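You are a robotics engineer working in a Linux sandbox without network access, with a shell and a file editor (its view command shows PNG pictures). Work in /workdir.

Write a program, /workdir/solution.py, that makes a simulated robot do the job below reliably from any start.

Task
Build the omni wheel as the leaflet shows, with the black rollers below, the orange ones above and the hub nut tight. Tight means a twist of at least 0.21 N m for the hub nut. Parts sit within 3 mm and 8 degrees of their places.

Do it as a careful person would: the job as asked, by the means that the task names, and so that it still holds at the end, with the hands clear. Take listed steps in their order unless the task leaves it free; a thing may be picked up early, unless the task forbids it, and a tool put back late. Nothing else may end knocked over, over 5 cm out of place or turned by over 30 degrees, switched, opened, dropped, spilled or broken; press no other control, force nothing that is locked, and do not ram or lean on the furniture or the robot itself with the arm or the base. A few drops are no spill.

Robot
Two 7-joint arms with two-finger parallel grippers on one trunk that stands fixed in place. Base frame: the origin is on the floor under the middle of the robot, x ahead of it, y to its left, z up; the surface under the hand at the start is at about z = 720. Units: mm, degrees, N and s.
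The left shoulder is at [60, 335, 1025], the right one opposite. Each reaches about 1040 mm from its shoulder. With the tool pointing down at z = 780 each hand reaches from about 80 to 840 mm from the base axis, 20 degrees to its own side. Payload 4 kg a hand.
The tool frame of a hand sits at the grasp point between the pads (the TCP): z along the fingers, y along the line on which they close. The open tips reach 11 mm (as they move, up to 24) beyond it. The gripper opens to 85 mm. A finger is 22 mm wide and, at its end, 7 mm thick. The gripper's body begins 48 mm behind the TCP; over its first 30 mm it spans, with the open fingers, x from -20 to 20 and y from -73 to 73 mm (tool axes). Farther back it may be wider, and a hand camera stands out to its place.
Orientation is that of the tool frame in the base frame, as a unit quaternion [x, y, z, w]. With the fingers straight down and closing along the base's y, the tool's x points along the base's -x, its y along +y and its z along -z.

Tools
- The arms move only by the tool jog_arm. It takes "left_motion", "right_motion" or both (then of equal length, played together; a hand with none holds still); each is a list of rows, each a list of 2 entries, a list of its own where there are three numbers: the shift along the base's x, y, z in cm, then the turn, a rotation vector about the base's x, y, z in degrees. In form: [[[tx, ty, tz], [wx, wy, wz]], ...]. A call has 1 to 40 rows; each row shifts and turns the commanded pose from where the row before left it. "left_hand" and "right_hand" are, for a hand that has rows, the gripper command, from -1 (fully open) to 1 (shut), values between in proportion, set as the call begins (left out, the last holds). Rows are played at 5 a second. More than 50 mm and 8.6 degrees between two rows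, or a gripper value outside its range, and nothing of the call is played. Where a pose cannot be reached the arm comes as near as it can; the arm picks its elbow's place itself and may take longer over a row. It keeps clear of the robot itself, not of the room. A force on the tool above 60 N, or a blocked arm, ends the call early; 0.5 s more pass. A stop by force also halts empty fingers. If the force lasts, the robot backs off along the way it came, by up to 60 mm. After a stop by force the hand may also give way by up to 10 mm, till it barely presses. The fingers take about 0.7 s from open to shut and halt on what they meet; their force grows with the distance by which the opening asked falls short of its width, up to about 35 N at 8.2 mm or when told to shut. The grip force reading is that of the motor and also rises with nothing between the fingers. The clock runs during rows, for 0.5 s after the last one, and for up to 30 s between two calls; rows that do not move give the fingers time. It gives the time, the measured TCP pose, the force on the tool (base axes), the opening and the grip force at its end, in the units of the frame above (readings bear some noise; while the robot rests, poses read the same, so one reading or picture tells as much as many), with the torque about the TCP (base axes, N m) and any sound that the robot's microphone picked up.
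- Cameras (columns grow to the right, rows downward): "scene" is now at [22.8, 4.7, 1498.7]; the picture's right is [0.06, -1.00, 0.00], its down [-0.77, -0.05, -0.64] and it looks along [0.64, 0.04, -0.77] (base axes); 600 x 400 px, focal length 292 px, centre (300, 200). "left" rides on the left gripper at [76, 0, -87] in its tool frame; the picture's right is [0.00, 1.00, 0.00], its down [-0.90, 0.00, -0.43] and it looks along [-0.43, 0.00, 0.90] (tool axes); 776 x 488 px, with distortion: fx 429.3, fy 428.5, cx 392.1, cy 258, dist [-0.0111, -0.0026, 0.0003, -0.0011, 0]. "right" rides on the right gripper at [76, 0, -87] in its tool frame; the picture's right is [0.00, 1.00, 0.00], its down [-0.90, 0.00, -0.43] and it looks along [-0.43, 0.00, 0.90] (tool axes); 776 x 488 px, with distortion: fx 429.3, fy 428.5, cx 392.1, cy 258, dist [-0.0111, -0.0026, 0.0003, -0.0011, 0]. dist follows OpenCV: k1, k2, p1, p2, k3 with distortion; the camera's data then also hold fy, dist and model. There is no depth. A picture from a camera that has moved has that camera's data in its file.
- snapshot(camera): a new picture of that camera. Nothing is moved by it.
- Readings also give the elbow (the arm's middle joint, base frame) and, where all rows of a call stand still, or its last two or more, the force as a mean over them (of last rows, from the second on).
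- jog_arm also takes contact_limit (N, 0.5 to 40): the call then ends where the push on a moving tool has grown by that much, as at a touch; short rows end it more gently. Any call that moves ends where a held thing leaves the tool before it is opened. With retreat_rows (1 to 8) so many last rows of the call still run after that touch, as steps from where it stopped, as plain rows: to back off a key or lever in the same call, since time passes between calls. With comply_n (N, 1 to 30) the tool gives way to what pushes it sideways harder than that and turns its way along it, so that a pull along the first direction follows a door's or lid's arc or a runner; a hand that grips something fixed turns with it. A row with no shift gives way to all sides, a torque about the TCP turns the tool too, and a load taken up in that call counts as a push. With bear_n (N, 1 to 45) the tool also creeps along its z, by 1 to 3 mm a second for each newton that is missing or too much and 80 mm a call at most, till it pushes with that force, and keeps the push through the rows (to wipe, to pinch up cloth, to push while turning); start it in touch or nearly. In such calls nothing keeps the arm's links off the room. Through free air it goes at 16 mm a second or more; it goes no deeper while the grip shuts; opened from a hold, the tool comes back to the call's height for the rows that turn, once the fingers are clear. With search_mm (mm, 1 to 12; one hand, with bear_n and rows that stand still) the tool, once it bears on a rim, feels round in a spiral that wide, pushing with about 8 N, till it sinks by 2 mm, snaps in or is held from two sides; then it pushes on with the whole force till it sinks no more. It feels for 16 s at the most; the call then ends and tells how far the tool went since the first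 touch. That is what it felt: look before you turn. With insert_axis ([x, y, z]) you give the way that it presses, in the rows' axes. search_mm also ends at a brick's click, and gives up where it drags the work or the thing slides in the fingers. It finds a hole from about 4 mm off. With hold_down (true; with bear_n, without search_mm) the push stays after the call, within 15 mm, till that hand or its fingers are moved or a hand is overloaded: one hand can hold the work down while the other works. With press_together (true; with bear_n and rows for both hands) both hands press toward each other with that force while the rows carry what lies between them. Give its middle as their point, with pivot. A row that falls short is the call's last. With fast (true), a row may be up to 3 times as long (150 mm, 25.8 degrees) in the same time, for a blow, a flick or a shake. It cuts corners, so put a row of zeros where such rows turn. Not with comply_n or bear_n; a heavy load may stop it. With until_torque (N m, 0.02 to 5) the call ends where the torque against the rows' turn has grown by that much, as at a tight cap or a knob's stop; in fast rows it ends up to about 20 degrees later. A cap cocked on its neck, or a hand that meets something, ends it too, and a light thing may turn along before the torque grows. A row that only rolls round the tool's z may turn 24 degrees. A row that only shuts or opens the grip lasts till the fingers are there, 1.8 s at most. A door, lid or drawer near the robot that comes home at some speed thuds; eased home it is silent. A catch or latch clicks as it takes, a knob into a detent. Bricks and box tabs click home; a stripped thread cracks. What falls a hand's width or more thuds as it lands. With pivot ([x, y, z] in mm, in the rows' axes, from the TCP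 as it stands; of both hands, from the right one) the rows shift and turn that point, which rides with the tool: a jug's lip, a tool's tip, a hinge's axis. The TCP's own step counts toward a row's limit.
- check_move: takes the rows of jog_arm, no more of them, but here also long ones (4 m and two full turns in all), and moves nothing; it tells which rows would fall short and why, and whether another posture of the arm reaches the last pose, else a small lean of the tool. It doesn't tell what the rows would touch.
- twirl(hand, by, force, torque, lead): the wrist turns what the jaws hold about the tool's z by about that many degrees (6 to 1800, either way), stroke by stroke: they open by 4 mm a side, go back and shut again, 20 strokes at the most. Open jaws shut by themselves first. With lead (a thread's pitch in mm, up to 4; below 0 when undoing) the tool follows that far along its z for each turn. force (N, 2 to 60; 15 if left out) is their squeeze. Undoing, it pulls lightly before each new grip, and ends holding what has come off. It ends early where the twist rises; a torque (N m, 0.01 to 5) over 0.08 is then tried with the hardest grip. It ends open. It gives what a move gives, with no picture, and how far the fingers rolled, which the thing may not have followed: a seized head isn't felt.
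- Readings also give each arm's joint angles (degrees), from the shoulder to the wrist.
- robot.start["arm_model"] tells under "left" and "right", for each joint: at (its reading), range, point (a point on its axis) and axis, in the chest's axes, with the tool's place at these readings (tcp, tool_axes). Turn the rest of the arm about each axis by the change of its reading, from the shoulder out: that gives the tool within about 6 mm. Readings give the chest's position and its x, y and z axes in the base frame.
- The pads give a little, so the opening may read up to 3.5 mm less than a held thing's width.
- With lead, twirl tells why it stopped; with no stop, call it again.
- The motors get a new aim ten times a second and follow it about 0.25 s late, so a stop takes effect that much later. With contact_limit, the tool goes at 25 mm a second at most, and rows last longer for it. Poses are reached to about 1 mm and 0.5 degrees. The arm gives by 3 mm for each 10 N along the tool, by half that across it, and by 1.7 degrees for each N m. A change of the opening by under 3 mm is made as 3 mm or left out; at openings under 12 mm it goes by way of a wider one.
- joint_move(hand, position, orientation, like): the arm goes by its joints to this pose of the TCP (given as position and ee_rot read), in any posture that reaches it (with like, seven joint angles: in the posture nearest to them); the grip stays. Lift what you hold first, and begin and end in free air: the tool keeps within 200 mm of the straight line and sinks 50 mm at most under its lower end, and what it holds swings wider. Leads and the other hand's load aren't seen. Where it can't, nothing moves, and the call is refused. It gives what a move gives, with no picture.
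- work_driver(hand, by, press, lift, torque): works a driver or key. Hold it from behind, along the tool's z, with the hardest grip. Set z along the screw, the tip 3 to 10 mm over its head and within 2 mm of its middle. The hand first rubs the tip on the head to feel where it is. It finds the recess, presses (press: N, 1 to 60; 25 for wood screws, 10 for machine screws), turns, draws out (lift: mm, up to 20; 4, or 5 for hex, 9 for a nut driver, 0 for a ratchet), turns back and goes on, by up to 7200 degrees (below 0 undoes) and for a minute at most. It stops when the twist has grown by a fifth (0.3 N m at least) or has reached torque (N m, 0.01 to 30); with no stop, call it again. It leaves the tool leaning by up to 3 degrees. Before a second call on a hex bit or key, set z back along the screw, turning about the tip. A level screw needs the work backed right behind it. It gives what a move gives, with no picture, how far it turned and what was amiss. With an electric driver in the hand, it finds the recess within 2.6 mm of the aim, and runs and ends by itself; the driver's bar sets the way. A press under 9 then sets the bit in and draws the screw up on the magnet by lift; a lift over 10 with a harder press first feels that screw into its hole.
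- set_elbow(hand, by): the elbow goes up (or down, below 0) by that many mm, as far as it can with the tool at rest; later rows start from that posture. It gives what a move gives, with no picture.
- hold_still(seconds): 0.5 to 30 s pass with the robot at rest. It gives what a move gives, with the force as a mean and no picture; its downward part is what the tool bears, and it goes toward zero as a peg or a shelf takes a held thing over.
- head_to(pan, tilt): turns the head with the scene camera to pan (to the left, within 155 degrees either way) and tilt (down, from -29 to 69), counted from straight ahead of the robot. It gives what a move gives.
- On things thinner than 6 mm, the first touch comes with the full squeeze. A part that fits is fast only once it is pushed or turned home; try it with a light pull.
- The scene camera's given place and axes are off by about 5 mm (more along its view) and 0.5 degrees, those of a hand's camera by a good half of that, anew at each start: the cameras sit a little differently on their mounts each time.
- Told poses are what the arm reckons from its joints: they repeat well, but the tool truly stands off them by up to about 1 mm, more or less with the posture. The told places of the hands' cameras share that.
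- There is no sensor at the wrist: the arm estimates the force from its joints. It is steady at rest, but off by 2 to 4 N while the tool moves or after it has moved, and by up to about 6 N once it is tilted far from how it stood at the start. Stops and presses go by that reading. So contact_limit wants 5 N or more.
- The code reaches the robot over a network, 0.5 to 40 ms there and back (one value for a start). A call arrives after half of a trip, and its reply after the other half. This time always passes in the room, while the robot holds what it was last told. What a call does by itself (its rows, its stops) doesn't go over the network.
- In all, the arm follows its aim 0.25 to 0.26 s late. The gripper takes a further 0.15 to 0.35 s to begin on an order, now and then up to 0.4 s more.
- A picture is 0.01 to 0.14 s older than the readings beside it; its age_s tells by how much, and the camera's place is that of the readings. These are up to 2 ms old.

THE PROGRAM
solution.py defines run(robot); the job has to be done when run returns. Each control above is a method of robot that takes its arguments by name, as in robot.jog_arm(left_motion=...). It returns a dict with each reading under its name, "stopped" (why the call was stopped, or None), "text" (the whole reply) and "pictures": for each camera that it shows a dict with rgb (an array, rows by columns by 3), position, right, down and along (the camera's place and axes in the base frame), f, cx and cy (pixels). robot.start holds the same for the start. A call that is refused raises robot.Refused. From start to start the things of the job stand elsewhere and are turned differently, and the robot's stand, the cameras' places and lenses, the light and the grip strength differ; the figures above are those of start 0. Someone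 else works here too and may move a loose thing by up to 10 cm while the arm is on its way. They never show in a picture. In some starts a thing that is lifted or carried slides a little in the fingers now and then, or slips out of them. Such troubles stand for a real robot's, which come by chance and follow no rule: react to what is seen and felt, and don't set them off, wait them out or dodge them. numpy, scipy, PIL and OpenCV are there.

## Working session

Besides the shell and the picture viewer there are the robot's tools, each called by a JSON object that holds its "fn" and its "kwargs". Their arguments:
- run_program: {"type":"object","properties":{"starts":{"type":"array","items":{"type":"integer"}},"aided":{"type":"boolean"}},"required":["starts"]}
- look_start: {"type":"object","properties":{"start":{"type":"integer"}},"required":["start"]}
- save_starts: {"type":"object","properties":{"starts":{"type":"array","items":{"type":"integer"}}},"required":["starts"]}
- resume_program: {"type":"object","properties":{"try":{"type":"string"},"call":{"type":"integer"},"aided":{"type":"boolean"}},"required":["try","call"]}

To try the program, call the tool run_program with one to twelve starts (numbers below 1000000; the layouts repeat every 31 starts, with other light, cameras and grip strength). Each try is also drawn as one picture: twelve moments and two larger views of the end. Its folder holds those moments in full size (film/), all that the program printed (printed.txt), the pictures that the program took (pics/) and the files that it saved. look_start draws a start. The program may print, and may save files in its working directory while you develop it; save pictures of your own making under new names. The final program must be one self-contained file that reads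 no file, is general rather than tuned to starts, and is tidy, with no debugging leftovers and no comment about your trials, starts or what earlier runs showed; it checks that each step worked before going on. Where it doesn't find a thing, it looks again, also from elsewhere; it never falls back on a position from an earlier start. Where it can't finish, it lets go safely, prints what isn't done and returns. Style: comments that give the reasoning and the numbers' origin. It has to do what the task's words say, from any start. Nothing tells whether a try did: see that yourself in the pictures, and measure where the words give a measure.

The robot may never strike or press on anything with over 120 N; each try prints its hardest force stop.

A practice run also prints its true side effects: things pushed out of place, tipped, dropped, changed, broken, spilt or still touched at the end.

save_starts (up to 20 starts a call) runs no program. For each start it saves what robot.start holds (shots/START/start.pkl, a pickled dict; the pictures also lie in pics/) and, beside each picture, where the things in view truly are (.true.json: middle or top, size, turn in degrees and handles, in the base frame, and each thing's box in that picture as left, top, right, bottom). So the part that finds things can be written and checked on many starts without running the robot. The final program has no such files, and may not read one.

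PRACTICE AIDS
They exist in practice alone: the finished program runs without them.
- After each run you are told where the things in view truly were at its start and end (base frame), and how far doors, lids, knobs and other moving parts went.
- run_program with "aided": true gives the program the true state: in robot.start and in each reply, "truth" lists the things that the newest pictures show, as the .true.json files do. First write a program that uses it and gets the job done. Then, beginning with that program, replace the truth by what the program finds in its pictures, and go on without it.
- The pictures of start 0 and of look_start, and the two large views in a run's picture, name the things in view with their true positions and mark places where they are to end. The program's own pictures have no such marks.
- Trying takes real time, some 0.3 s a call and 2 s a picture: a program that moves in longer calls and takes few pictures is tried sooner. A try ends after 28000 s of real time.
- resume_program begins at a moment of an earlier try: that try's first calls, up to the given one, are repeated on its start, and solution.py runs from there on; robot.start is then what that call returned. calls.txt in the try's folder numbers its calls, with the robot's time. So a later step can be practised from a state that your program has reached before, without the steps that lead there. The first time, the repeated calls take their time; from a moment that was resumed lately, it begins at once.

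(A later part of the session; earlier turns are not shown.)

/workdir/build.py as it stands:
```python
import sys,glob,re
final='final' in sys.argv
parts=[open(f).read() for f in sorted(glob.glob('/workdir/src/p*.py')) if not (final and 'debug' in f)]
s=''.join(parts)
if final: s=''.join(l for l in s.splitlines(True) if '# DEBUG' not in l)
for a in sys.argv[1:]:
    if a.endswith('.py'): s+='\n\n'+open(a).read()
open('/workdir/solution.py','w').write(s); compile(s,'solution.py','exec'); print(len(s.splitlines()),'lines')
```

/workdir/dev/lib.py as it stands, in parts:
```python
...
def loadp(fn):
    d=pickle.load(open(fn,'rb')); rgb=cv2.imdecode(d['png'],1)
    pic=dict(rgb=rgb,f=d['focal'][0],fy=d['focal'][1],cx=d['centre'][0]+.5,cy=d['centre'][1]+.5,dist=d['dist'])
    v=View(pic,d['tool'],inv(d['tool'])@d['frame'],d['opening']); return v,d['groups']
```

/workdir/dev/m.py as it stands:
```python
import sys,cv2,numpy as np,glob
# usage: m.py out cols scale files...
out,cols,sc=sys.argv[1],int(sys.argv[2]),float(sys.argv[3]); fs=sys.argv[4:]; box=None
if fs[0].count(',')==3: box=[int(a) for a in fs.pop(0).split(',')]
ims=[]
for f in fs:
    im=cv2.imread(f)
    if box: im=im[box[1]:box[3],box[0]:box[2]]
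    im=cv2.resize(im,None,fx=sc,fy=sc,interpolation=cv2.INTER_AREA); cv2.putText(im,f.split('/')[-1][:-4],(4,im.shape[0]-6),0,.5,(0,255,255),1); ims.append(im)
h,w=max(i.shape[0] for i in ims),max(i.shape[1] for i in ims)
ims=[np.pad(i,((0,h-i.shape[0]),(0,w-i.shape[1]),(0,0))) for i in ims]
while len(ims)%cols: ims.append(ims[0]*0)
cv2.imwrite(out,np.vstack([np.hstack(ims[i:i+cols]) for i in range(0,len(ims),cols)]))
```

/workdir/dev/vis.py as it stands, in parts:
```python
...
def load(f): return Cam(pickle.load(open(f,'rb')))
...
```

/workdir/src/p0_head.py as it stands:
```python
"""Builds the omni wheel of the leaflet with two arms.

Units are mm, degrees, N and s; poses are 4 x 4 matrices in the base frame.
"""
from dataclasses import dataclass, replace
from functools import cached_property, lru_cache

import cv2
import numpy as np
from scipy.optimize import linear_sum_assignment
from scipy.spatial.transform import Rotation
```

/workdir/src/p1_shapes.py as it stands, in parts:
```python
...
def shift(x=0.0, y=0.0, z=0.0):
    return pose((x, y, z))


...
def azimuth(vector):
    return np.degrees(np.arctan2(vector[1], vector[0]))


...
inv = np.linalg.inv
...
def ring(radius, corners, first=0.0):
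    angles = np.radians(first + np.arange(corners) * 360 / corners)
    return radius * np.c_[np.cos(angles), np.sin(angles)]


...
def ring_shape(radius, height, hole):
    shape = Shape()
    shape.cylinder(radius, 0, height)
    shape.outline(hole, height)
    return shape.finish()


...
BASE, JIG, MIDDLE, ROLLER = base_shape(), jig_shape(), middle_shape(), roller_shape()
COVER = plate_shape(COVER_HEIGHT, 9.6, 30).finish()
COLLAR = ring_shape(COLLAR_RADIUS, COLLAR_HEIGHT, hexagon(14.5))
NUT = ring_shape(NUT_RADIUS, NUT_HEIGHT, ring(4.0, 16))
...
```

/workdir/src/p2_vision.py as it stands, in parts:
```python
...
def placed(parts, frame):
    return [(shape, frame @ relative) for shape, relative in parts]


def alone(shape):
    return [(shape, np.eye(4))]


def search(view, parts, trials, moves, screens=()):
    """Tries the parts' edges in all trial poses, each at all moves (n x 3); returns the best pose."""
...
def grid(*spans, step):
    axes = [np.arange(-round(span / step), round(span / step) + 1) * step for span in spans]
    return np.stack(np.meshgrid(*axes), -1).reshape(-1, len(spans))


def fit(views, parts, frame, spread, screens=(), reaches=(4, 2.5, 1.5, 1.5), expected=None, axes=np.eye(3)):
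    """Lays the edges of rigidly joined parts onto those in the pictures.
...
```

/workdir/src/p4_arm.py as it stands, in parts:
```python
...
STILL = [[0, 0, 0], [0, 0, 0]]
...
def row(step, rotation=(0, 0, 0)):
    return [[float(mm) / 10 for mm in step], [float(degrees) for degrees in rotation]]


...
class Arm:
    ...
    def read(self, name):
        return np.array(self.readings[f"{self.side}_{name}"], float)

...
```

```bash
cd /workdir && for s in 1 2; do grep -v '^left_\|^right_' runs/015_start$s/printed.txt | cut -c1-200; tail -22 runs/015_start$s/trace.txt | cut -c1-330; done; python3 dev/m.py pics/m.png 5 0.7 500,300,1100,900 runs/015_start[12]/*_nut.jpg
```

```text
[3] mount [ 0.83 -0.45 -4.66] 0.99
[6] mount [-1.74 -1.42 -3.39] 0.97
[8] wheel [592.62 -10.7  739.8   -0.48  -0.05   0.03] 0.83
[8] loose ['hub', 'ora', 'ora', 'ora', 'ora', 'ora', 'cov', 'ora', 'thr', 'bla', 'bla', 'bla', 'bla', 'bla', 'bla', 'mid']
[8] plan middle plate left 0.03 [697.19 171.28 739.54] 30 0 -8
[11] seen middle plate [697.52 170.27 739.66   0.08  -0.1    0.09] 0.83
[14] gripped -0.84 28.1 [0.2  0.33 1.02 0.01 0.05 0.12]
[16] held [ 0.01  0.03  0.15  0.12  0.04 -0.02] 0.77
[16] wheel [592.52  -9.84 739.97   0.15  -0.15   0.12] 0.8
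[19] held [ 0.01  0.02  0.15  0.1   0.02 -0.03] 0.77
[19] wheel [592.61  -9.75 739.69   0.04  -0.08   0.11] 0.76
[32] entered 0.11 [ 0.05 -0.09  1.11] [ 0.15 -0.19 -4.89] [ 0.1  0.5 -0.1]
[33] lowered 0.41 [  0.55  -0.19 -46.79] [ 0.1 -0.2 -0.2]
[37] wheel [593.1   -9.84 739.42  -0.16   0.09   0.  ] 0.76
[37] seated [ 0.16  0.03  0.7   0.04 -0.13  0.07] 0.83
[37] plan cover plate right 0.03 [ 697.78 -191.5   739.71] 300 0 -8
[40] seen cover plate [ 697.92 -190.39  740.57   -0.22   -0.2     0.1 ] 0.8
[43] gripped 0.74 28.1 [-1.01 -0.28 -0.81  0.35 -0.14  0.09]
[45] held [ 0.31 -0.28  0.15 -0.27 -0.36  0.1 ] 0.86
[45] wheel [593.55 -10.45 740.8   -0.1   -0.19   0.06] 0.79
[48] held [ 0.3  -0.29  0.15 -0.3  -0.31  0.06] 0.84
[48] wheel [593.32 -10.32 740.99   0.12  -0.06   0.06] 0.77
[55] entered -0.36 [0.16 0.02 1.54] [ 0.16  0.22 -5.36] [ 0.1 -0.5  0. ]
[56] lowered 0.44 [  0.06   0.32 -22.16] [-0.2 -1.   1. ]
[60] wheel [593.82 -10.75 740.84  -0.17  -0.13   0.07] 0.74
[60] seated [-0.08 -0.01  0.43 -0.36 -0.33 -0.04] 0.86
[60] plan thrust collar left 0.02 [712.22  39.42 739.69] 100 0 25
[63] seen thrust collar [711.9   38.74 739.01   0.02   0.01   1.31] 0.84
[66] gripped -0.02 30.8 [ 0.02 -0.11 -1.07  0.19  0.14 -0.21]
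[68] held [ 0.01 -0.92  0.73 -0.01 -0.19 -0.98] 0.81
[68] wheel [592.33  -9.95 740.14  -0.07   0.22   0.09] 0.76
[71] held [ 0.15 -0.91  0.82 -0.06 -0.09  0.11] 0.79
[71] wheel [592.42  -9.8  739.96   0.08   0.18   0.04] 0.77
[81] entered -0.54 [-0.02  0.16  1.56] [-0.22  0.06 -5.54] [0.  0.2 2.3]
[82] lowered 0.96 [-0.22  0.06 -5.74] [-0.4  0.6  4.5]
[86] wheel [592.97  -9.57 740.51   0.16  -0.04   0.02] 0.85
[86] seated [-0.15  0.07  0.18 -0.23 -0.27 -1.32] 0.93
[86] plan hub nut right 1.54 [712.7  -59.2  739.48] 300 0 0
[89] seen hub nut [713.09 -59.16 739.39  -0.02  -0.01  -0.  ] 0.79
[92] gripped -0.39 31.6 [-0.75  0.62  0.59  0.1  -0.06 -0.25]
[94] held [ 0.35 -0.56 -0.66 -0.1  -0.06  0.  ] 0.61
[94] wheel [593.74 -10.39 741.27   0.08  -0.24   0.14] 0.75
[96] held [ 0.47 -0.61 -0.79 -0.09 -0.12  0.  ] 0.72
[96] wheel [593.69 -10.42 741.3    0.15  -0.14   0.14] 0.78
[98] nut on 1.7 [ 0.49 -0.33 -4.3 ] [-2.1 -0.3  4.6]
[99] held [ 0.71 -1.11 -0.46 -0.09 -0.2   0.  ] 0.7
[99] wheel [593.87 -10.33 741.03  -0.12  -0.25   0.42] 0.78
[100] time: 227.6
[101] nut [-1.16  1.08 69.46 -0.02 -0.02 -0.42] 0.79
[102] time: 289.1
[103] nut [-1.45  0.72 67.87 -0.07 -0.06 -0.42] 0.76
[104] time: 352.2
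r [-1.51  1.17 -7.3 ]
[105] nut [-1.72  1.03 64.7  -0.02 -0.01 -0.42] 0.9
[106] time: 365.5
[107] nut [-1.81  1.09 64.61 -0.02 -0.   -0.42] 0.91
[108] time: 377.6
[109] nut [-1.5   0.96 64.63 -0.02  0.01 -0.42] 0.92
93 r jog_arm 11 {} t 169.6 [593.3  -9.6 849.4] F [-0.9 -1.4 -0.1] M [ 0.29 -0.29 -0.08] o 31.6 J [27 53 -9 60  8 67 85] model [640 -16  69  80] E [ 361 -183 1279] 
94 r snapshot  {'camera': 'right'} t None [593.3  -9.6 849.4] F [-0.9 -1.4 -0.1] M [ 0.29 -0.29 -0.08] o 31.6 J [27 53 -9 60  8 67 85] model [640 -16  69  80] E [ 361 -183 1279] 
95 r jog_arm 4 {} t 171.4 [593.8 -10.8 844.5] F [-0.6 -1.5  1.5] M [ 0.23 -0.24  0.03] o 31.6 J [27 53 -9 61  8 67 85] model [638 -16  68  80] E [ 362 -183 1278] 
96 r snapshot  {'camera': 'right'} t None [593.8 -10.8 844.5] F [-0.6 -1.5  1.5] M [ 0.23 -0.24  0.03] o 31.6 J [27 53 -9 61  8 67 85] model [638 -16  68  80] E [ 362 -183 1278] 
97 r jog_arm 4 {} t 173.3 [593.6 -10.7 843.5] F [-0.8 -1.3  1.1] M [ 0.15 -0.27  0.03] o 31.6 J [27 53 -9 61  8 67 85] model [638 -16  68  80] E [ 362 -183 1277] 
98 r jog_arm 11 {'contact_limit': 5} t 176.0 [594.  -11.  837.8] F [-2.1 -0.3  4.6] M [-0.04 -0.16  0.04] o 31.6 J [27 54 -9 61  8 66 85] model [638 -16  68  80] E [ 365 -182 1274] 
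99 r snapshot  {'camera': 'right'} t None [594.  -11.  837.8] F [-2.1 -0.3  4.6] M [-0.04 -0.16  0.04] o 31.6 J [27 54 -9 61  8 66 85] model [638 -16  68  80] E [ 365 -182 1274] 
100 r twirl  {'hand': 'right', 'by': 720, 'force': 15, 'torque': 0.3, 'lead': 1.25} t 227.6 [592.9  -9.7 836.3] F [-1.1 -0.5  0. ] M [ 0.09 -0.3   0.04] o 47.2 J [ 40  54  20  62 -18  66 -80] model [ 635  -16   66 -100] E [ 326 -118 1273] 
    
101 r snapshot  {'camera': 'right'} t None [592.9  -9.7 836.3] F [-1.1 -0.5  0. ] M [ 0.09 -0.3   0.04] o 47.2 J [ 40  54  20  62 -18  66 -80] model [ 635  -16   66 -100] E [ 326 -118 1273] 
102 r twirl  {'hand': 'right', 'by': 720, 'force': 15, 'torque': 0.3, 'lead': 1.25} t 289.1 [592.3  -9.9 835. ] F [-0.8 -0.4 -0.6] M [ 0.05 -0.04  0.12] o 47.2 J [ 38  53  15  64 -14  64 -81] model [ 630  -16   65 -100] E [ 329 -130 1279] 
    
103 r snapshot  {'camera': 'right'} t None [592.3  -9.9 835. ] F [-0.8 -0.4 -0.6] M [ 0.05 -0.04  0.12] o 47.2 J [ 38  53  15  64 -14  64 -81] model [ 630  -16   65 -100] E [ 329 -130 1279] 
104 r twirl  {'hand': 'right', 'by': 720, 'force': 15, 'torque': 0.3, 'lead': 1.25} t 352.2 [592.   -9.5 834.8] F [-1.  -1.2  0.4] M [ 0.22 -0.05 -0.05] o 47.2 J [ 38  53  15  64 -14  64 -82] model [ 629  -16   64 -100] E [ 329 -131 1279] 
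    
105 r snapshot  {'camera': 'right'} t None [592.   -9.5 834.8] F [-1.  -1.2  0.4] M [ 0.22 -0.05 -0.05] o 47.2 J [ 38  53  15  64 -14  64 -82] model [ 629  -16   64 -100] E [ 329 -131 1279] 
106 r twirl  {'hand': 'right', 'by': 720, 'force': 15, 'torque': 0.3, 'lead': 1.25} t 365.5 [591.8  -9.2 834.9] F [-0.2 -2.8  0.3] M [0.41 0.03 0.08] o 47.2 J [ 39  53  19  64 -18  64 -99] model [ 630  -16   65 -119] E [ 324 -121 1277] the twist at the wrist rose to the torque asked for
    
107 r snapshot  {'camera': 'right'} t None [591.8  -9.2 834.9] F [-0.2 -2.8  0.3] M [0.41 0.03 0.08] o 47.2 J [ 39  53  19  64 -18  64 -99] model [ 630  -16   65 -119] E [ 324 -121 1277] 
108 r twirl  {'hand': 'right', 'by': 720, 'force': 15, 'torque': 0.3, 'lead': 1.25} t 377.6 [592.1  -8.9 835.1] F [-2.3 -1.8 -0.2] M [ 0.18 -0.43  0.02] o 47.2 J [  40   53   21   64  -19   65 -105] model [ 630  -16   65 -126] E [ 322 -117 1276] the twist at the wrist rose to the torque asked for
    
109 r snapshot  {'camera': 'right'} t None [592.1  -8.9 835.1] F [-2.3 -1.8 -0.2] M [ 0.18 -0.43  0.02] o 47.2 J [  40   53   21   64  -19   65 -105] model [ 630  -16   65 -126] E [ 322 -117 1276] 
[3] mount [ 1.74 -1.71  2.84] 0.97
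[6] mount [-2.24  0.84 -0.4 ] 0.99
[8] wheel [642.67 -10.5  739.32  -0.35  -0.07   0.03] 0.85
[8] loose ['ora', 'ora', 'ora', 'ora', 'ora', 'ora', 'hub', 'cov', 'thr', 'bla', 'bla', 'bla', 'bla', 'bla', 'bla', 'mid']
[8] plan middle plate left 0.14 [747.76 169.2  739.69] 30 0 -14
[11] seen middle plate [761.58 181.29 739.98   0.01   0.04  56.52] 0.06
Trying again: the middle plate is no longer where it was.
[14] plan middle plate left 0.13 [745.29 248.1  739.65] 30 0 -8
[16] seen middle plate [745.89 248.08 739.75  -0.05  -0.16   0.24] 0.73
[19] gripped -0.43 28.1 [0.21 0.13 0.5  0.02 0.04 0.14]
[21] held [ 0.15  0.08  0.01  0.1  -0.26 -0.  ] 0.7
[21] wheel [642.34 -10.69 740.11   0.05  -0.13  -0.13] 0.67
[24] held [ 0.13  0.07  0.01  0.11 -0.21 -0.01] 0.71
[24] wheel [642.21 -10.79 740.04  -0.01  -0.09  -0.16] 0.69
[32] entered -0.29 [-0.   -0.03  1.51] [ 0.3  -0.03 -5.29] [-0.2 -0.3  1. ]
[33] lowered 0.21 [  0.2    0.37 -46.99] [ 0.6 -0.4  2.5]
[37] wheel [642.85 -10.68 739.54  -0.11  -0.1   -0.21] 0.68
[37] seated [ 0.1   0.23  0.45 -0.05 -0.16 -0.07] 0.76
[37] plan cover plate right 0.14 [ 748.3  -190.41  739.56] 340 0 -14
[40] seen cover plate [ 748.   -190.09  739.89   -0.08   -0.27    0.19] 0.86
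[43] gripped -0.47 27.7 [-1.16  0.13 -0.46  0.07 -0.24 -0.1 ]
[45] held [ 0.21 -0.    0.13 -0.02 -0.36 -0.12] 0.86
[45] wheel [643.42 -10.06 740.09  -0.08  -0.14   0.17] 0.77
[48] held [ 0.19  0.    0.16 -0.05 -0.34 -0.14] 0.87
[48] wheel [643.12 -10.12 740.1   -0.07  -0.15   0.2 ] 0.8
[60] entered -1.25 [-0.06  0.24  1.55] [-0.06  0.04 -6.25] [1.1 1.  0.1]
[61] lowered 0.75 [  0.04   0.14 -21.85] [-1.3 -1.   2.8]
[65] wheel [643.89 -10.11 739.97   0.1   -0.22   0.17] 0.71
[65] seated [-0.35  0.08  0.63 -0.16 -0.35 -0.  ] 0.82
[65] plan thrust collar left 0.04 [761.42  36.88 738.99] 180 0 25
[68] seen thrust collar [761.23  36.83 739.6    0.     0.02   0.86] 0.81
[71] gripped 0.48 32.0 [ 1.66  0.72 -0.2  -0.05  0.07 -0.1 ]
[73] held [-0.05 -0.02 -1.36 -0.01  0.   -1.45] 0.77
[73] wheel [641.32 -11.04 740.14  -0.2   -0.09  -0.13] 0.71
[76] held [ 0.11  0.03 -1.15 -0.08 -0.02 -2.01] 0.82
[76] wheel [641.33 -11.   740.06  -0.19  -0.07  -0.14] 0.71
[82] entered -0.81 [-0.12 -0.13  1.69] [-0.32 -0.03 -5.81] [-0.4 -0.2  3.4]
[83] lowered -0.11 [-0.12 -0.13 -6.81] [-0.1 -0.1  3.6]
[87] wheel [642.21 -12.7  740.67  -0.26  -0.12  -0.17] 0.75
[87] seated [-0.27 -0.05  0.08  0.01 -0.32 -0.46] 0.94
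[87] plan hub nut right 99.37 [763.   -58.31 739.63] 120 0 0
[90] seen hub nut [762.22 -58.45 738.99   0.01  -0.     0.  ] 0.85
[93] gripped -1.33 31.6 [-0.65  0.81  0.5   0.11 -0.16 -0.19]
[95] held [ 0.    0.02 -0.57 -0.05 -0.06  0.  ] 0.74
[97] put -0.64
[99] plan hub nut right 0.16 [547.21 -12.7  740.67] 140 0 0
[101] seen hub nut [547.12 -11.83 739.83   0.01  -0.01  -0.  ] 0.74
[104] gripped -0.34 32.0 [-0.49 -0.41  0.24 -0.    0.   -0.01]
[106] held [-0.87  0.81 -1.21  0.09  0.07 -0.  ] 0.61
[106] wheel [642.1   -9.43 740.59  -0.05  -0.26   0.09] 0.79
[108] held [-0.96  0.88 -1.34  0.09  0.08 -0.  ] 0.64
[108] wheel [642.18  -9.54 740.49  -0.11  -0.2    0.09] 0.78
[110] nut on 2.69 [ 0.03  0.72 -3.31] [1.8 1.4 0.3]
[111] held [-0.91  0.87 -0.98 -0.04  0.13  0.  ] 0.66
[111] wheel [642.84  -9.5  740.4   -0.27  -0.28  -0.14] 0.78
[112] time: 273.9
[113] nut [-0.69 -0.31 69.16 -0.04 -0.03  0.14] 0.78
[114] time: 335.2
[115] nut [-0.56 -0.63 67.15 -0.08 -0.06  0.14] 0.73
[116] time: 396.9
[117] nut [-0.97 -0.19 64.17 -0.04 -0.04  0.14] 0.89
[118] time: 409.4
[119] nut [-0.99  0.34 63.95 -0.03 -0.01  0.14] 0.88
[120] time: 422.5
[121] nut [-0.68  0.33 64.28 -0.03  0.02  0.14] 0.93
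105 r jog_arm 10 {} t 204.6 [642.1 -12.5 848.9] F [ 1.   1.4 -0.7] M [-0.04  0.19 -0.2 ] o 32.0 J [ 36  60  22  47 -19  76 -60] model [679 -15  76 -76] E [ 358 -121 1236] 
106 r snapshot  {'camera': 'right'} t None [642.1 -12.5 848.9] F [ 1.   1.4 -0.7] M [-0.04  0.19 -0.2 ] o 32.0 J [ 36  60  22  47 -19  76 -60] model [679 -15  76 -76] E [ 358 -121 1236] 
107 r jog_arm 4 {} t 206.5 [642.3 -10.2 845.1] F [ 1.   0.5 -1.1] M [ 0.14  0.19 -0.1 ] o 32.0 J [ 36  60  22  47 -19  76 -60] model [679 -15  76 -76] E [ 359 -120 1234] 
108 r snapshot  {'camera': 'right'} t None [642.3 -10.2 845.1] F [ 1.   0.5 -1.1] M [ 0.14  0.19 -0.1 ] o 32.0 J [ 36  60  22  47 -19  76 -60] model [679 -15  76 -76] E [ 359 -120 1234] 
109 r jog_arm 4 {} t 208.4 [642.6 -10.  843.8] F [ 0.3  0.3 -0.5] M [ 0.19  0.11 -0.12] o 32.0 J [ 36  60  22  47 -19  76 -60] model [679 -15  76 -76] E [ 359 -120 1233] 
110 r jog_arm 11 {'contact_limit': 5} t 211.4 [642.5  -9.2 838.9] F [1.8 1.4 0.3] M [ 0.01  0.28 -0.06] o 32.0 J [ 36  60  22  47 -19  75 -60] model [679 -15  75 -76] E [ 360 -119 1231] stopped in row 11 (right hand): the force on the tool changed by as much as was asked; the commanded pose now lies on the row's line, as far alo
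111 r snapshot  {'camera': 'right'} t None [642.5  -9.2 838.9] F [1.8 1.4 0.3] M [ 0.01  0.28 -0.06] o 32.0 J [ 36  60  22  47 -19  75 -60] model [679 -15  75 -76] E [ 360 -119 1231] 
112 r twirl  {'hand': 'right', 'by': 720, 'force': 15, 'torque': 0.3, 'lead': 1.25} t 273.9 [642.5 -10.  837. ] F [ 1.3  1.1 -1.2] M [-0.13  0.18 -0.03] o 48.0 J [ 33  60  11  47 -10  74 -64] model [679 -15  75 -76] E [ 370 -138 1235] 
    
113 r snapshot  {'camera': 'right'} t None [642.5 -10.  837. ] F [ 1.3  1.1 -1.2] M [-0.13  0.18 -0.03] o 48.0 J [ 33  60  11  47 -10  74 -64] model [679 -15  75 -76] E [ 370 -138 1235] 
114 r twirl  {'hand': 'right', 'by': 720, 'force': 15, 'torque': 0.3, 'lead': 1.25} t 335.2 [642.5  -9.8 835.4] F [1.2 1.9 0.6] M [-0.15  0.2  -0.11] o 48.0 J [ 32  61  10  45  -8  75 -65] model [682 -16  76 -76] E [ 374 -139 1230] 
    
115 r snapshot  {'camera': 'right'} t None [642.5  -9.8 835.4] F [1.2 1.9 0.6] M [-0.15  0.2  -0.11] o 48.0 J [ 32  61  10  45  -8  75 -65] model [682 -16  76 -76] E [ 374 -139 1230] 
116 r twirl  {'hand': 'right', 'by': 720, 'force': 15, 'torque': 0.3, 'lead': 1.25} t 396.9 [642.5  -9.4 833.9] F [ 2.1  0.8 -2. ] M [-0.05  0.37 -0.15] o 48.0 J [ 32  61   9  44  -7  76 -65] model [686 -16  78 -76] E [ 376 -138 1226] 
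    
117 r snapshot  {'camera': 'right'} t None [642.5  -9.4 833.9] F [ 2.1  0.8 -2. ] M [-0.05  0.37 -0.15] o 48.0 J [ 32  61   9  44  -7  76 -65] model [686 -16  78 -76] E [ 376 -138 1226] 
118 r twirl  {'hand': 'right', 'by': 720, 'force': 15, 'torque': 0.3, 'lead': 1.25} t 409.4 [643.  -9. 834.] F [2.1 0.  0.1] M [-0.01  0.41 -0.12] o 48.0 J [ 33  62  12  44 -10  77 -81] model [686 -16  78 -92] E [ 373 -132 1224] the twist at the wrist rose to the torque asked for
    
119 r snapshot  {'camera': 'right'} t None [643.  -9. 834.] F [2.1 0.  0.1] M [-0.01  0.41 -0.12] o 48.0 J [ 33  62  12  44 -10  77 -81] model [686 -16  78 -92] E [ 373 -132 1224] 
120 r twirl  {'hand': 'right', 'by': 720, 'force': 15, 'torque': 0.3, 'lead': 1.25} t 422.5 [642.4  -8.7 834.4] F [-0.7  1.3  0.6] M [-0.12  0.14 -0.06] o 47.6 J [  35   61   17   45  -14   77 -103] model [ 685  -16   77 -117] E [ 368 -124 1224] the twist at the wrist rose to the torque asked for
    
121 r snapshot  {'camera': 'right'} t None [642.4  -8.7 834.4] F [-0.7  1.3  0.6] M [-0.12  0.14 -0.06] o 47.6 J [  35   61   17   45  -14   77 -103] model [ 685  -16   77 -117] E [ 368 -124 1224] 
```

View /workdir/pics/m.png

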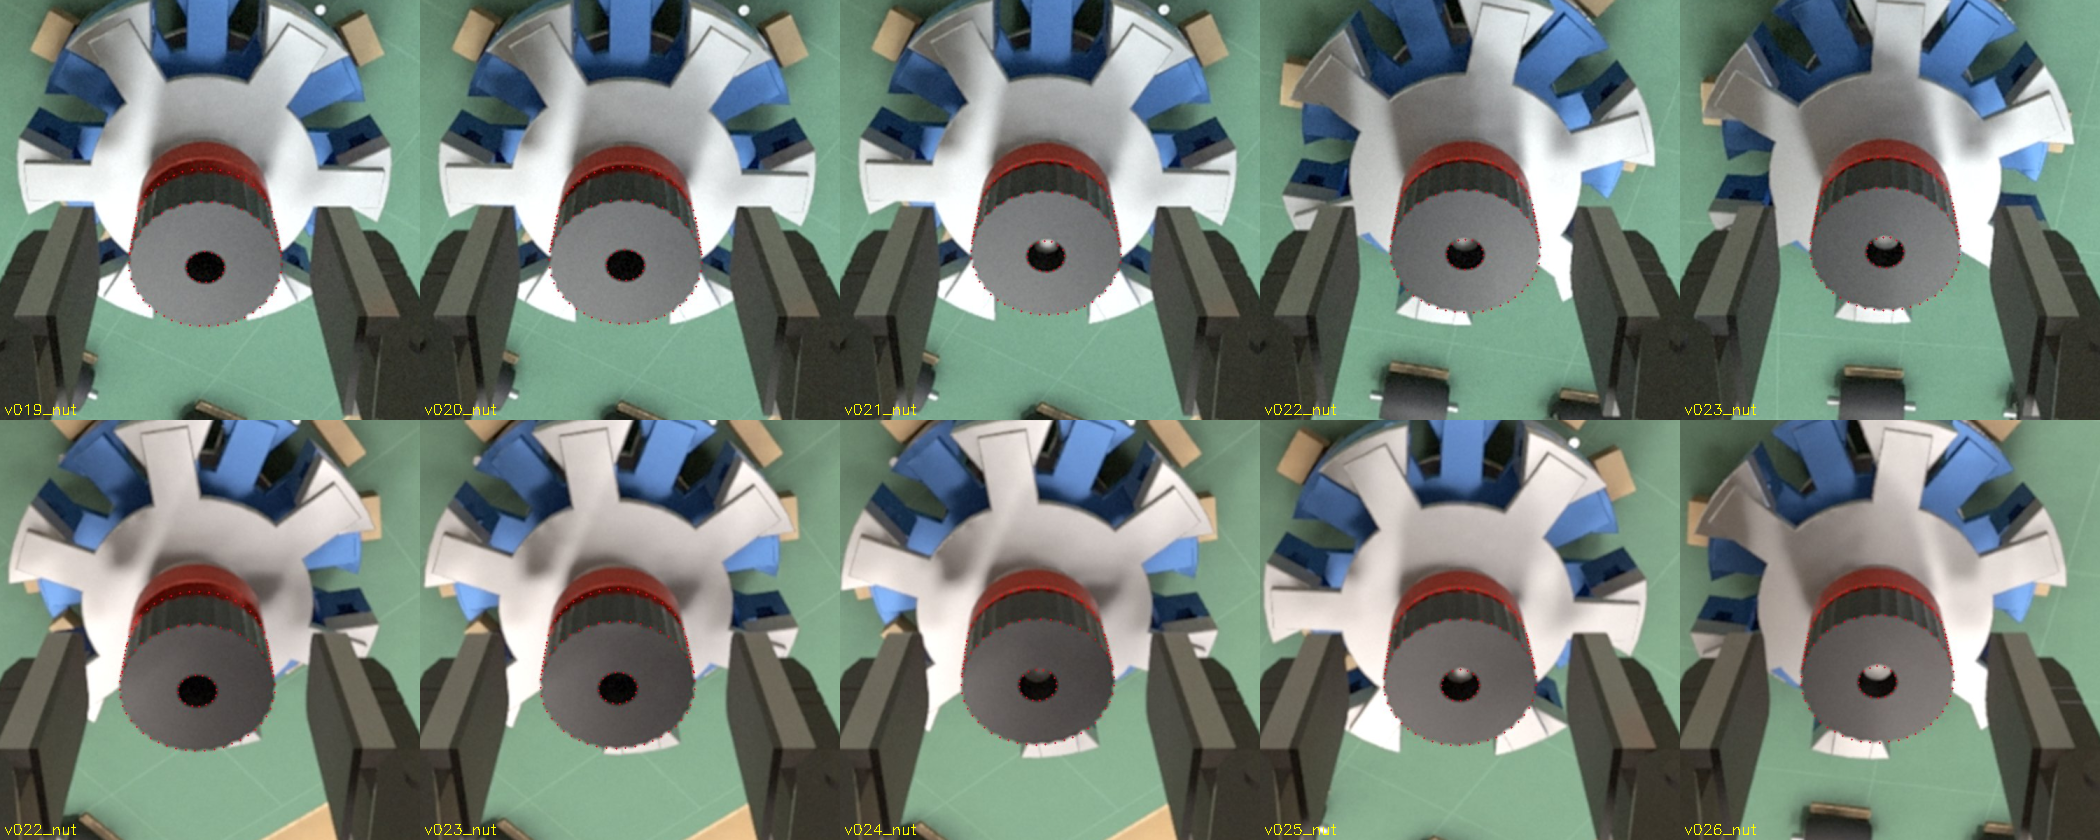

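```bash
cd /workdir && cat > dev/x3.py <<'EOF'
def run(robot):
    def yaw():
        r = robot.snapshot(camera="right")
        return [t for t in r["truth"] if "nut" in str(t.get("name"))]
    print(yaw())
    def y():
        t = yaw()[0]; return {k: v for k, v in t.items() if k not in ("name", "size", "box")}
    def hand(r): return round(azimuth(Rotation.from_quat(r["right_ee_rot"]).as_matrix()[:, 0]), 1)
    for tq in (0.12, 0.21, 0.3, 0.4, 0.5, 0.7, 0.9, 1.3):
        r = robot.twirl(hand="right", by=120, force=15, torque=tq, lead=1.25)
        print(tq, r["stopped"], hand(r), r["right_moment"], {k: v for k, v in r.items() if not k.startswith(("left", "right", "pict", "text", "truth", "chest", "head"))}, y(), flush=True)
        if tq == 0.12: print(r["text"][-600:])
        if tq == 0.3:
            r = robot.jog_arm(right_motion=[STILL] * 3, right_hand=1.0); print("  shut", hand(r), r["right_moment"], r["right_finger_force"])
            for i in range(6):
                r = robot.jog_arm(right_motion=[row([0, 0, 0], [0, 0, -1.0]), STILL, STILL]); print("  step", hand(r), r["right_moment"], y())
            r = robot.jog_arm(right_motion=[STILL] * 3, right_hand=0.0); print("  open", hand(r), r["right_moment"], y())
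EOF
python3 build.py dev/x3.py
```

```text
1256 lines
```

{"fn": "resume_program", "kwargs": {"try": "runs/015_start1", "call": 105, "aided": true}}

```text
start 1: the program ran to its end; ended at 483 s after 32 calls; force stops 0; side effects: none; picture: runs/016_start1/film.png
truly, at the start (base frame, mm): black roller middle [515.0, 115.0, 750.0], turned -90.0 degrees; black roller middle [515.0, 175.0, 750.0], turned -90.0 degrees; black roller middle [515.0, 235.0, 750.0], turned -90.0 degrees; black roller middle [587.0, 115.0, 750.0], turned -90.0 degrees; black roller middle [587.0, 175.0, 750.0], turned -90.0 degrees; black roller middle [587.0, 235.0, 750.0], turned -90.0 degrees; orange roller middle [515.0, -135.0, 750.0], turned -90.0 degrees; orange roller middle [515.0, -195.0, 750.0], turned -90.0 degrees; orange roller middle [515.0, -255.0, 750.0], turned -90.0 degrees; orange roller middle [587.0, -135.0, 750.0], turned -90.0 degrees; orange roller middle [587.0, -195.0, 750.0], turned -90.0 degrees; orange roller middle [587.0, -255.0, 750.0], turned -90.0 degrees; middle plate middle [697.0, 170.0, 752.0], turned -90.0 degrees; cover plate middle [697.0, -190.0, 748.0], turned -90.0 degrees; thrust collar middle [712.0, 38.0, 744.0], turned -90.0 degrees; hub nut middle [712.0, -58.0, 747.0], turned -90.0 degrees
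truly, at the end (base frame, mm): black roller middle [515.0, 115.0, 750.0], turned -90.0 degrees; black roller middle [515.0, 175.0, 750.0], turned -90.0 degrees; black roller middle [515.0, 235.0, 750.0], turned -90.0 degrees; black roller middle [587.0, 115.0, 750.0], turned -90.0 degrees; black roller middle [587.0, 175.0, 750.0], turned -90.0 degrees; black roller middle [587.0, 235.0, 750.0], turned -90.0 degrees; orange roller middle [515.0, -135.0, 750.0], turned -90.0 degrees; orange roller middle [515.0, -195.0, 750.0], turned -90.0 degrees; orange roller middle [515.0, -255.0, 750.0], turned -90.0 degrees; orange roller middle [587.0, -135.0, 750.0], turned -90.0 degrees; orange roller middle [587.0, -195.0, 750.0], turned -90.0 degrees; orange roller middle [587.0, -255.0, 750.0], turned -90.0 degrees; middle plate middle [592.0, -10.0, 767.0], turned -91.0 degrees; cover plate middle [592.0, -10.0, 788.0], turned -91.0 degrees; thrust collar middle [592.0, -10.0, 800.0], turned -91.0 degrees; hub nut middle [592.0, -10.0, 812.0], turned -120.0 degrees
.9 [0.14, -0.15, 0.03] {'stopped': 'the twist at the wrist rose to the torque asked for', 'time': 376.8, 'fingers rolled': 2.0, 'strokes': 2} {'centre': [592.0, -10.0, 812.0], 'yaw': -105.0, 'tilt': 0, 'foot_top_z': [805.0, 819.0]}
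0.3 the twist at the wrist rose to the torque asked for -82.5 [0.19, -0.1, 0.09] {'stopped': 'the twist at the wrist rose to the torque asked for', 'time': 389.4, 'fingers rolled': 2.0, 'strokes': 2} {'centre': [592.0, -10.0, 812.0], 'yaw': -113.0, 'tilt': 0, 'foot_top_z': [805.0, 819.0]}
  shut -82.5 [0.2, -0.06, 0.07] 36.8
  step -83.3 [0.19, -0.09, 0.16] {'centre': [591.0, -10.0, 812.0], 'yaw': -114.0, 'tilt': 0, 'foot_top_z': [805.0, 819.0]}
  step -84.0 [0.04, -0.12, 0.36] {'centre': [592.0, -10.0, 812.0], 'yaw': -115.0, 'tilt': 0, 'foot_top_z': [805.0, 819.0]}
  step -85.2 [-0.02, -0.08, 0.47] {'centre': [592.0, -10.0, 812.0], 'yaw': -115.0, 'tilt': 0, 'foot_top_z': [805.0, 819.0]}
  step -85.9 [0.0, -0.11, 0.5] {'centre': [592.0, -10.0, 812.0], 'yaw': -115.0, 'tilt': 0, 'foot_top_z': [805.0, 819.0]}
  step -86.8 [0.04, 0.0, 0.36] {'centre': [592.0, -10.0, 812.0], 'yaw': -116.0, 'tilt': 0, 'foot_top_z': [805.0, 819.0]}
  step -87.9 [0.04, -0.01, 0.38] {'centre': [592.0, -10.0, 812.0], 'yaw': -116.0, 'tilt': 0, 'foot_top_z': [805.0, 819.0]}
  open -88.4 [0.04, 0.0, 0.05] {'centre': [592.0, -10.0, 812.0], 'yaw': -116.0, 'tilt': 0, 'foot_top_z': [805.0, 819.0]}
0.4 the twist at the wrist rose to the torque asked for -108.8 [-0.04, 0.18, 0.07] {'stopped': 'the twist at the wrist rose to the torque asked for', 'time': 412.4, 'fingers rolled': 18.0, 'strokes': 2} {'centre': [592.0, -10.0, 812.0], 'yaw': -115.0, 'tilt': 0, 'foot_top_z': [805.0, 819.0]}
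0.5 None -108.5 [-0.04, 0.08, 0.1] {'stopped': None, 'time': 431.0, 'fingers rolled': 120.0, 'strokes': 2} {'centre': [592.0, -10.0, 812.0], 'yaw': -118.0, 'tilt': 0, 'foot_top_z': [805.0, 819.0]}
0.7 None -108.1 [-0.07, -0.02, -0.07] {'stopped': None, 'time': 449.1, 'fingers rolled': 120.0, 'strokes': 2} {'centre': [592.0, -10.0, 812.0], 'yaw': -119.0, 'tilt': 0, 'foot_top_z': [805.0, 819.0]}
0.9 None -108.0 [0.25, -0.33, 0.02] {'stopped': None, 'time': 465.7, 'fingers rolled': 120.0, 'strokes': 2} {'centre': [592.0, -10.0, 812.0], 'yaw': -119.0, 'tilt': 0, 'foot_top_z': [805.0, 819.0]}
1.3 None -107.8 [0.08, -0.01, 0.0] {'stopped': None, 'time': 482.6, 'fingers rolled': 120.0, 'strokes': 2} {'centre': [592.0, -10.0, 812.0], 'yaw': -120.0, 'tilt': 0, 'foot_top_z': [805.0, 819.0]}
```

```bash
cd /workdir; cat runs/016*/printed.txt | cut -c1-400
```

```text
[{'name': 'hub nut', 'centre': [592.0, -10.0, 812.0], 'size': [32.0, 32.0, 14.0], 'yaw': -91.0, 'tilt': 0, 'foot_top_z': [805.0, 819.0]}]
0.12 the twist at the wrist rose to the torque asked for -64.6 [0.08, -0.24, -0.02] {'stopped': 'the twist at the wrist rose to the torque asked for', 'time': 364.6, 'fingers rolled': 2.0, 'strokes': 2} {'centre': [592.0, -10.0, 812.0], 'yaw': -98.0, 'tilt': 0, 'foot_top_z': [805.0, 819.0]}
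12.7]
left_elbow: [97.0, 406.1, 1436.9]
right_position: [591.8, -9.6, 834.9]
right_ee_rot: [0.845, -0.534, 0.0, -0.009]
right_wrist_force: [-1.8, -0.7, -1.4]
right_mean force: [-1.88, -0.68, -1.52]
right_moment: [0.08, -0.24, -0.02]
right_opening: 47.2
right_finger_force: 0.1
right_joint angles: [38.1, 52.7, 16.0, 64.0, -14.6, 64.2, -86.6]
right_elbow: [328.2, -126.9, 1277.8]
chest position: [-0.0, -0.0, 1024.8]
chest axes: [[1.0, 0.0, 0.0], [0.0, 1.0, 0.0], [0.0, 0.0, 1.0]]
head pan, tilt: [16.8, 50.1]
fingers rolled: 2.0
strokes: 2
stopped: the twist at the wrist rose to the torque asked for
0.21 the twist at the wrist rose to the torque asked for -72.9 [0.14, -0.15, 0.03] {'stopped': 'the twist at the wrist rose to the torque asked for', 'time': 376.8, 'fingers rolled': 2.0, 'strokes': 2} {'centre': [592.0, -10.0, 812.0], 'yaw': -105.0, 'tilt': 0, 'foot_top_z': [805.0, 819.0]}
0.3 the twist at the wrist rose to the torque asked for -82.5 [0.19, -0.1, 0.09] {'stopped': 'the twist at the wrist rose to the torque asked for', 'time': 389.4, 'fingers rolled': 2.0, 'strokes': 2} {'centre': [592.0, -10.0, 812.0], 'yaw': -113.0, 'tilt': 0, 'foot_top_z': [805.0, 819.0]}
  shut -82.5 [0.2, -0.06, 0.07] 36.8
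  step -83.3 [0.19, -0.09, 0.16] {'centre': [591.0, -10.0, 812.0], 'yaw': -114.0, 'tilt': 0, 'foot_top_z': [805.0, 819.0]}
  step -84.0 [0.04, -0.12, 0.36] {'centre': [592.0, -10.0, 812.0], 'yaw': -115.0, 'tilt': 0, 'foot_top_z': [805.0, 819.0]}
  step -85.2 [-0.02, -0.08, 0.47] {'centre': [592.0, -10.0, 812.0], 'yaw': -115.0, 'tilt': 0, 'foot_top_z': [805.0, 819.0]}
  step -85.9 [0.0, -0.11, 0.5] {'centre': [592.0, -10.0, 812.0], 'yaw': -115.0, 'tilt': 0, 'foot_top_z': [805.0, 819.0]}
  step -86.8 [0.04, 0.0, 0.36] {'centre': [592.0, -10.0, 812.0], 'yaw': -116.0, 'tilt': 0, 'foot_top_z': [805.0, 819.0]}
  step -87.9 [0.04, -0.01, 0.38] {'centre': [592.0, -10.0, 812.0], 'yaw': -116.0, 'tilt': 0, 'foot_top_z': [805.0, 819.0]}
  open -88.4 [0.04, 0.0, 0.05] {'centre': [592.0, -10.0, 812.0], 'yaw': -116.0, 'tilt': 0, 'foot_top_z': [805.0, 819.0]}
0.4 the twist at the wrist rose to the torque asked for -108.8 [-0.04, 0.18, 0.07] {'stopped': 'the twist at the wrist rose to the torque asked for', 'time': 412.4, 'fingers rolled': 18.0, 'strokes': 2} {'centre': [592.0, -10.0, 812.0], 'yaw': -115.0, 'tilt': 0, 'foot_top_z': [805.0, 819.0]}
0.5 None -108.5 [-0.04, 0.08, 0.1] {'stopped': None, 'time': 431.0, 'fingers rolled': 120.0, 'strokes': 2} {'centre': [592.0, -10.0, 812.0], 'yaw': -118.0, 'tilt': 0, 'foot_top_z': [805.0, 819.0]}
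0.7 None -108.1 [-0.07, -0.02, -0.07] {'stopped': None, 'time': 449.1, 'fingers rolled': 120.0, 'strokes': 2} {'centre': [592.0, -10.0, 812.0], 'yaw': -119.0, 'tilt': 0, 'foot_top_z': [805.0, 819.0]}
0.9 None -108.0 [0.25, -0.33, 0.02] {'stopped': None, 'time': 465.7, 'fingers rolled': 120.0, 'strokes': 2} {'centre': [592.0, -10.0, 812.0], 'yaw': -119.0, 'tilt': 0, 'foot_top_z': [805.0, 819.0]}
1.3 None -107.8 [0.08, -0.01, 0.0] {'stopped': None, 'time': 482.6, 'fingers rolled': 120.0, 'strokes': 2} {'centre': [592.0, -10.0, 812.0], 'yaw': -120.0, 'tilt': 0, 'foot_top_z': [805.0, 819.0]}
```

```bash
cd /workdir && cat > dev/t7.py <<'EOF'
exec(open('/workdir/dev/lib.py').read())
for run in ('015_start1','015_start2'):
    st=pickle.load(open(sorted(glob.glob(f'/workdir/runs/{run}/state*.pkl'),key=lambda f:int(f.split('state')[-1][:-4]))[-1],'rb'))['job']
    W=st['wheel']; stack=[(dict(m=MIDDLE,c=COVER,t=COLLAR)[s[1][0]],s[2]) for s in st['stack']]
    files=sorted(glob.glob(f'/workdir/runs/{run}/*_seated.pkl'))+sorted(glob.glob(f'/workdir/runs/{run}/*_nut.pkl'))[2:]
    for i,fn in enumerate(files):
        v,g=loadp(fn); parts=alone(BASE)+stack[:i+1]
        if 'nut' in fn: parts=parts+[(NUT,shift(z=64.5))]
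        W2=search(v,parts,[W],grid(4,4,0,step=.5),v.fingers)
        W2,s=fit([v],parts,W2,(3,3,1,.3,.3,3),v.fingers+[(JIG,W2)])
        out=[]
        for k,(sh,rel) in enumerate(parts):
            scr=v.fingers+[(JIG,W2)]+placed([p for j,p in enumerate(parts) if j!=k],W2)
            f,sh_=fit([v],alone(sh),W2@rel,(.03,.03,2,.02,.02,1),scr,reaches=(3,2,1.5,1.5))
            out.append(((inv(W2)@f)[2,3],sh_))
        print(run,fn.split('/')[-1],round(s,2),' '.join(f'{z-out[0][0]:.2f}({s:.2f})' for z,s in out))
    for fn in sorted(glob.glob(f'/workdir/runs/{run}/*_nut.pkl'))[2:]+sorted(glob.glob(f'/workdir/runs/{run}/*_pick.pkl'))[-1:]:
        v,g=loadp(fn)
        for r in (15.4,15.6,15.8,16):
            f,s=fit([v],alone(ring_shape(r,13.9,ring(4,16))),g[0][0],(3,3,3,.2,.2,.01),v.fingers)
            print('  ',r,(f[:3,3]-W[:3,3]).round(2),round(s,2),end='')
        print()
EOF
python3 dev/t7.py; python3 - <<'EOF'
import json,glob
print([ (t['name'],t.get('size')) for t in (lambda d: d if isinstance(d,list) else d['things'])(json.load(open(glob.glob('/workdir/shots/0/**/*scene.true.json',recursive=True)[0])))][-5:])
EOF
```

```text
015_start1 v006_seated.pkl 0.82 0.00(0.78) 14.61(0.84)
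015_start1 v010_seated.pkl 0.78 0.00(0.73) 14.06(0.75) 39.02(0.86)
015_start1 v014_seated.pkl 0.84 0.00(0.83) 14.22(0.80) 38.96(0.89) 55.20(0.97)
015_start1 v021_nut.pkl 0.8 0.00(0.65) 13.62(0.76) 38.54(0.85) 54.92(0.76) 63.77(0.88)
015_start1 v022_nut.pkl 0.83 0.00(0.84) 13.75(0.81) 38.75(0.87) 55.45(0.91) 63.95(0.91)
015_start1 v023_nut.pkl 0.84 0.00(0.83) 13.83(0.81) 38.74(0.88) 55.51(0.91) 63.92(0.85)
   15.4 [-0.74 -0.75 67.25] 0.85   15.6 [-1.31  0.24 65.78] 0.85   15.8 [-1.76  1.06 64.52] 0.87   16 [-2.19  1.84 63.32] 0.87
   15.4 [-1.4  -0.94 67.19] 0.83   15.6 [-1.63  0.15 65.74] 0.84   15.8 [-1.79  1.01 64.58] 0.84   16 [-1.99  1.95 63.3 ] 0.87
   15.4 [-1.36 -0.89 66.98] 0.84   15.6 [-1.44 -0.   65.77] 0.87   15.8 [-1.51  0.96 64.49] 0.91   16 [-1.59  1.86 63.28] 0.91
   15.4 [118.38 -47.42   1.25] 0.72   15.6 [118.81 -48.15  -0.28] 0.76   15.8 [119.24 -48.88  -1.83] 0.79   16 [119.67 -49.62  -3.36] 0.82
015_start2 v008_seated.pkl 0.75 0.00(0.71) 14.98(0.76)
015_start2 v012_seated.pkl 0.77 0.00(0.71) 14.65(0.75) 39.36(0.82)
015_start2 v016_seated.pkl 0.76 0.00(0.71) 14.09(0.70) 38.97(0.84) 55.36(0.93)
015_start2 v024_nut.pkl 0.79 0.00(0.64) 12.81(0.75) 38.18(0.86) 54.57(0.75) 63.23(0.89)
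015_start2 v025_nut.pkl 0.74 0.00(0.63) 12.95(0.72) 38.07(0.81) 54.68(0.83) 63.12(0.90)
015_start2 v026_nut.pkl 0.79 0.00(0.70) 13.00(0.78) 38.32(0.85) 55.61(0.83) 63.45(0.90)
   15.4 [ 0.69 -1.47 66.83] 0.81   15.6 [-0.22 -0.77 65.34] 0.8   15.8 [-0.87 -0.26 64.19] 0.8   16 [-1.66  0.35 62.85] 0.89
   15.4 [ 0.24 -1.32 66.62] 0.83   15.6 [-0.44 -0.39 65.09] 0.8   15.8 [-1.    0.35 63.82] 0.87   16 [-1.51  1.06 62.62] 0.89
   15.4 [-0.33 -1.48 66.77] 0.83   15.6 [-0.5  -0.58 65.46] 0.84   15.8 [-0.68  0.32 64.18] 0.91   16 [-0.84  1.22 62.88] 0.92
   15.4 [-94.59  -3.33   1.93] 0.7   15.6 [-95.24  -2.75   0.45] 0.7   15.8 [-95.88  -2.19  -1.01] 0.72   16 [-96.54  -1.6   -2.53] 0.74
[('orange roller', [19.0, 36.0, 19.0]), ('middle plate', [97.0, 97.0, 25.0]), ('cover plate', [97.0, 93.0, 16.0]), ('thrust collar', [32.0, 32.0, 9.0]), ('hub nut', [32.0, 32.0, 14.0])]
```

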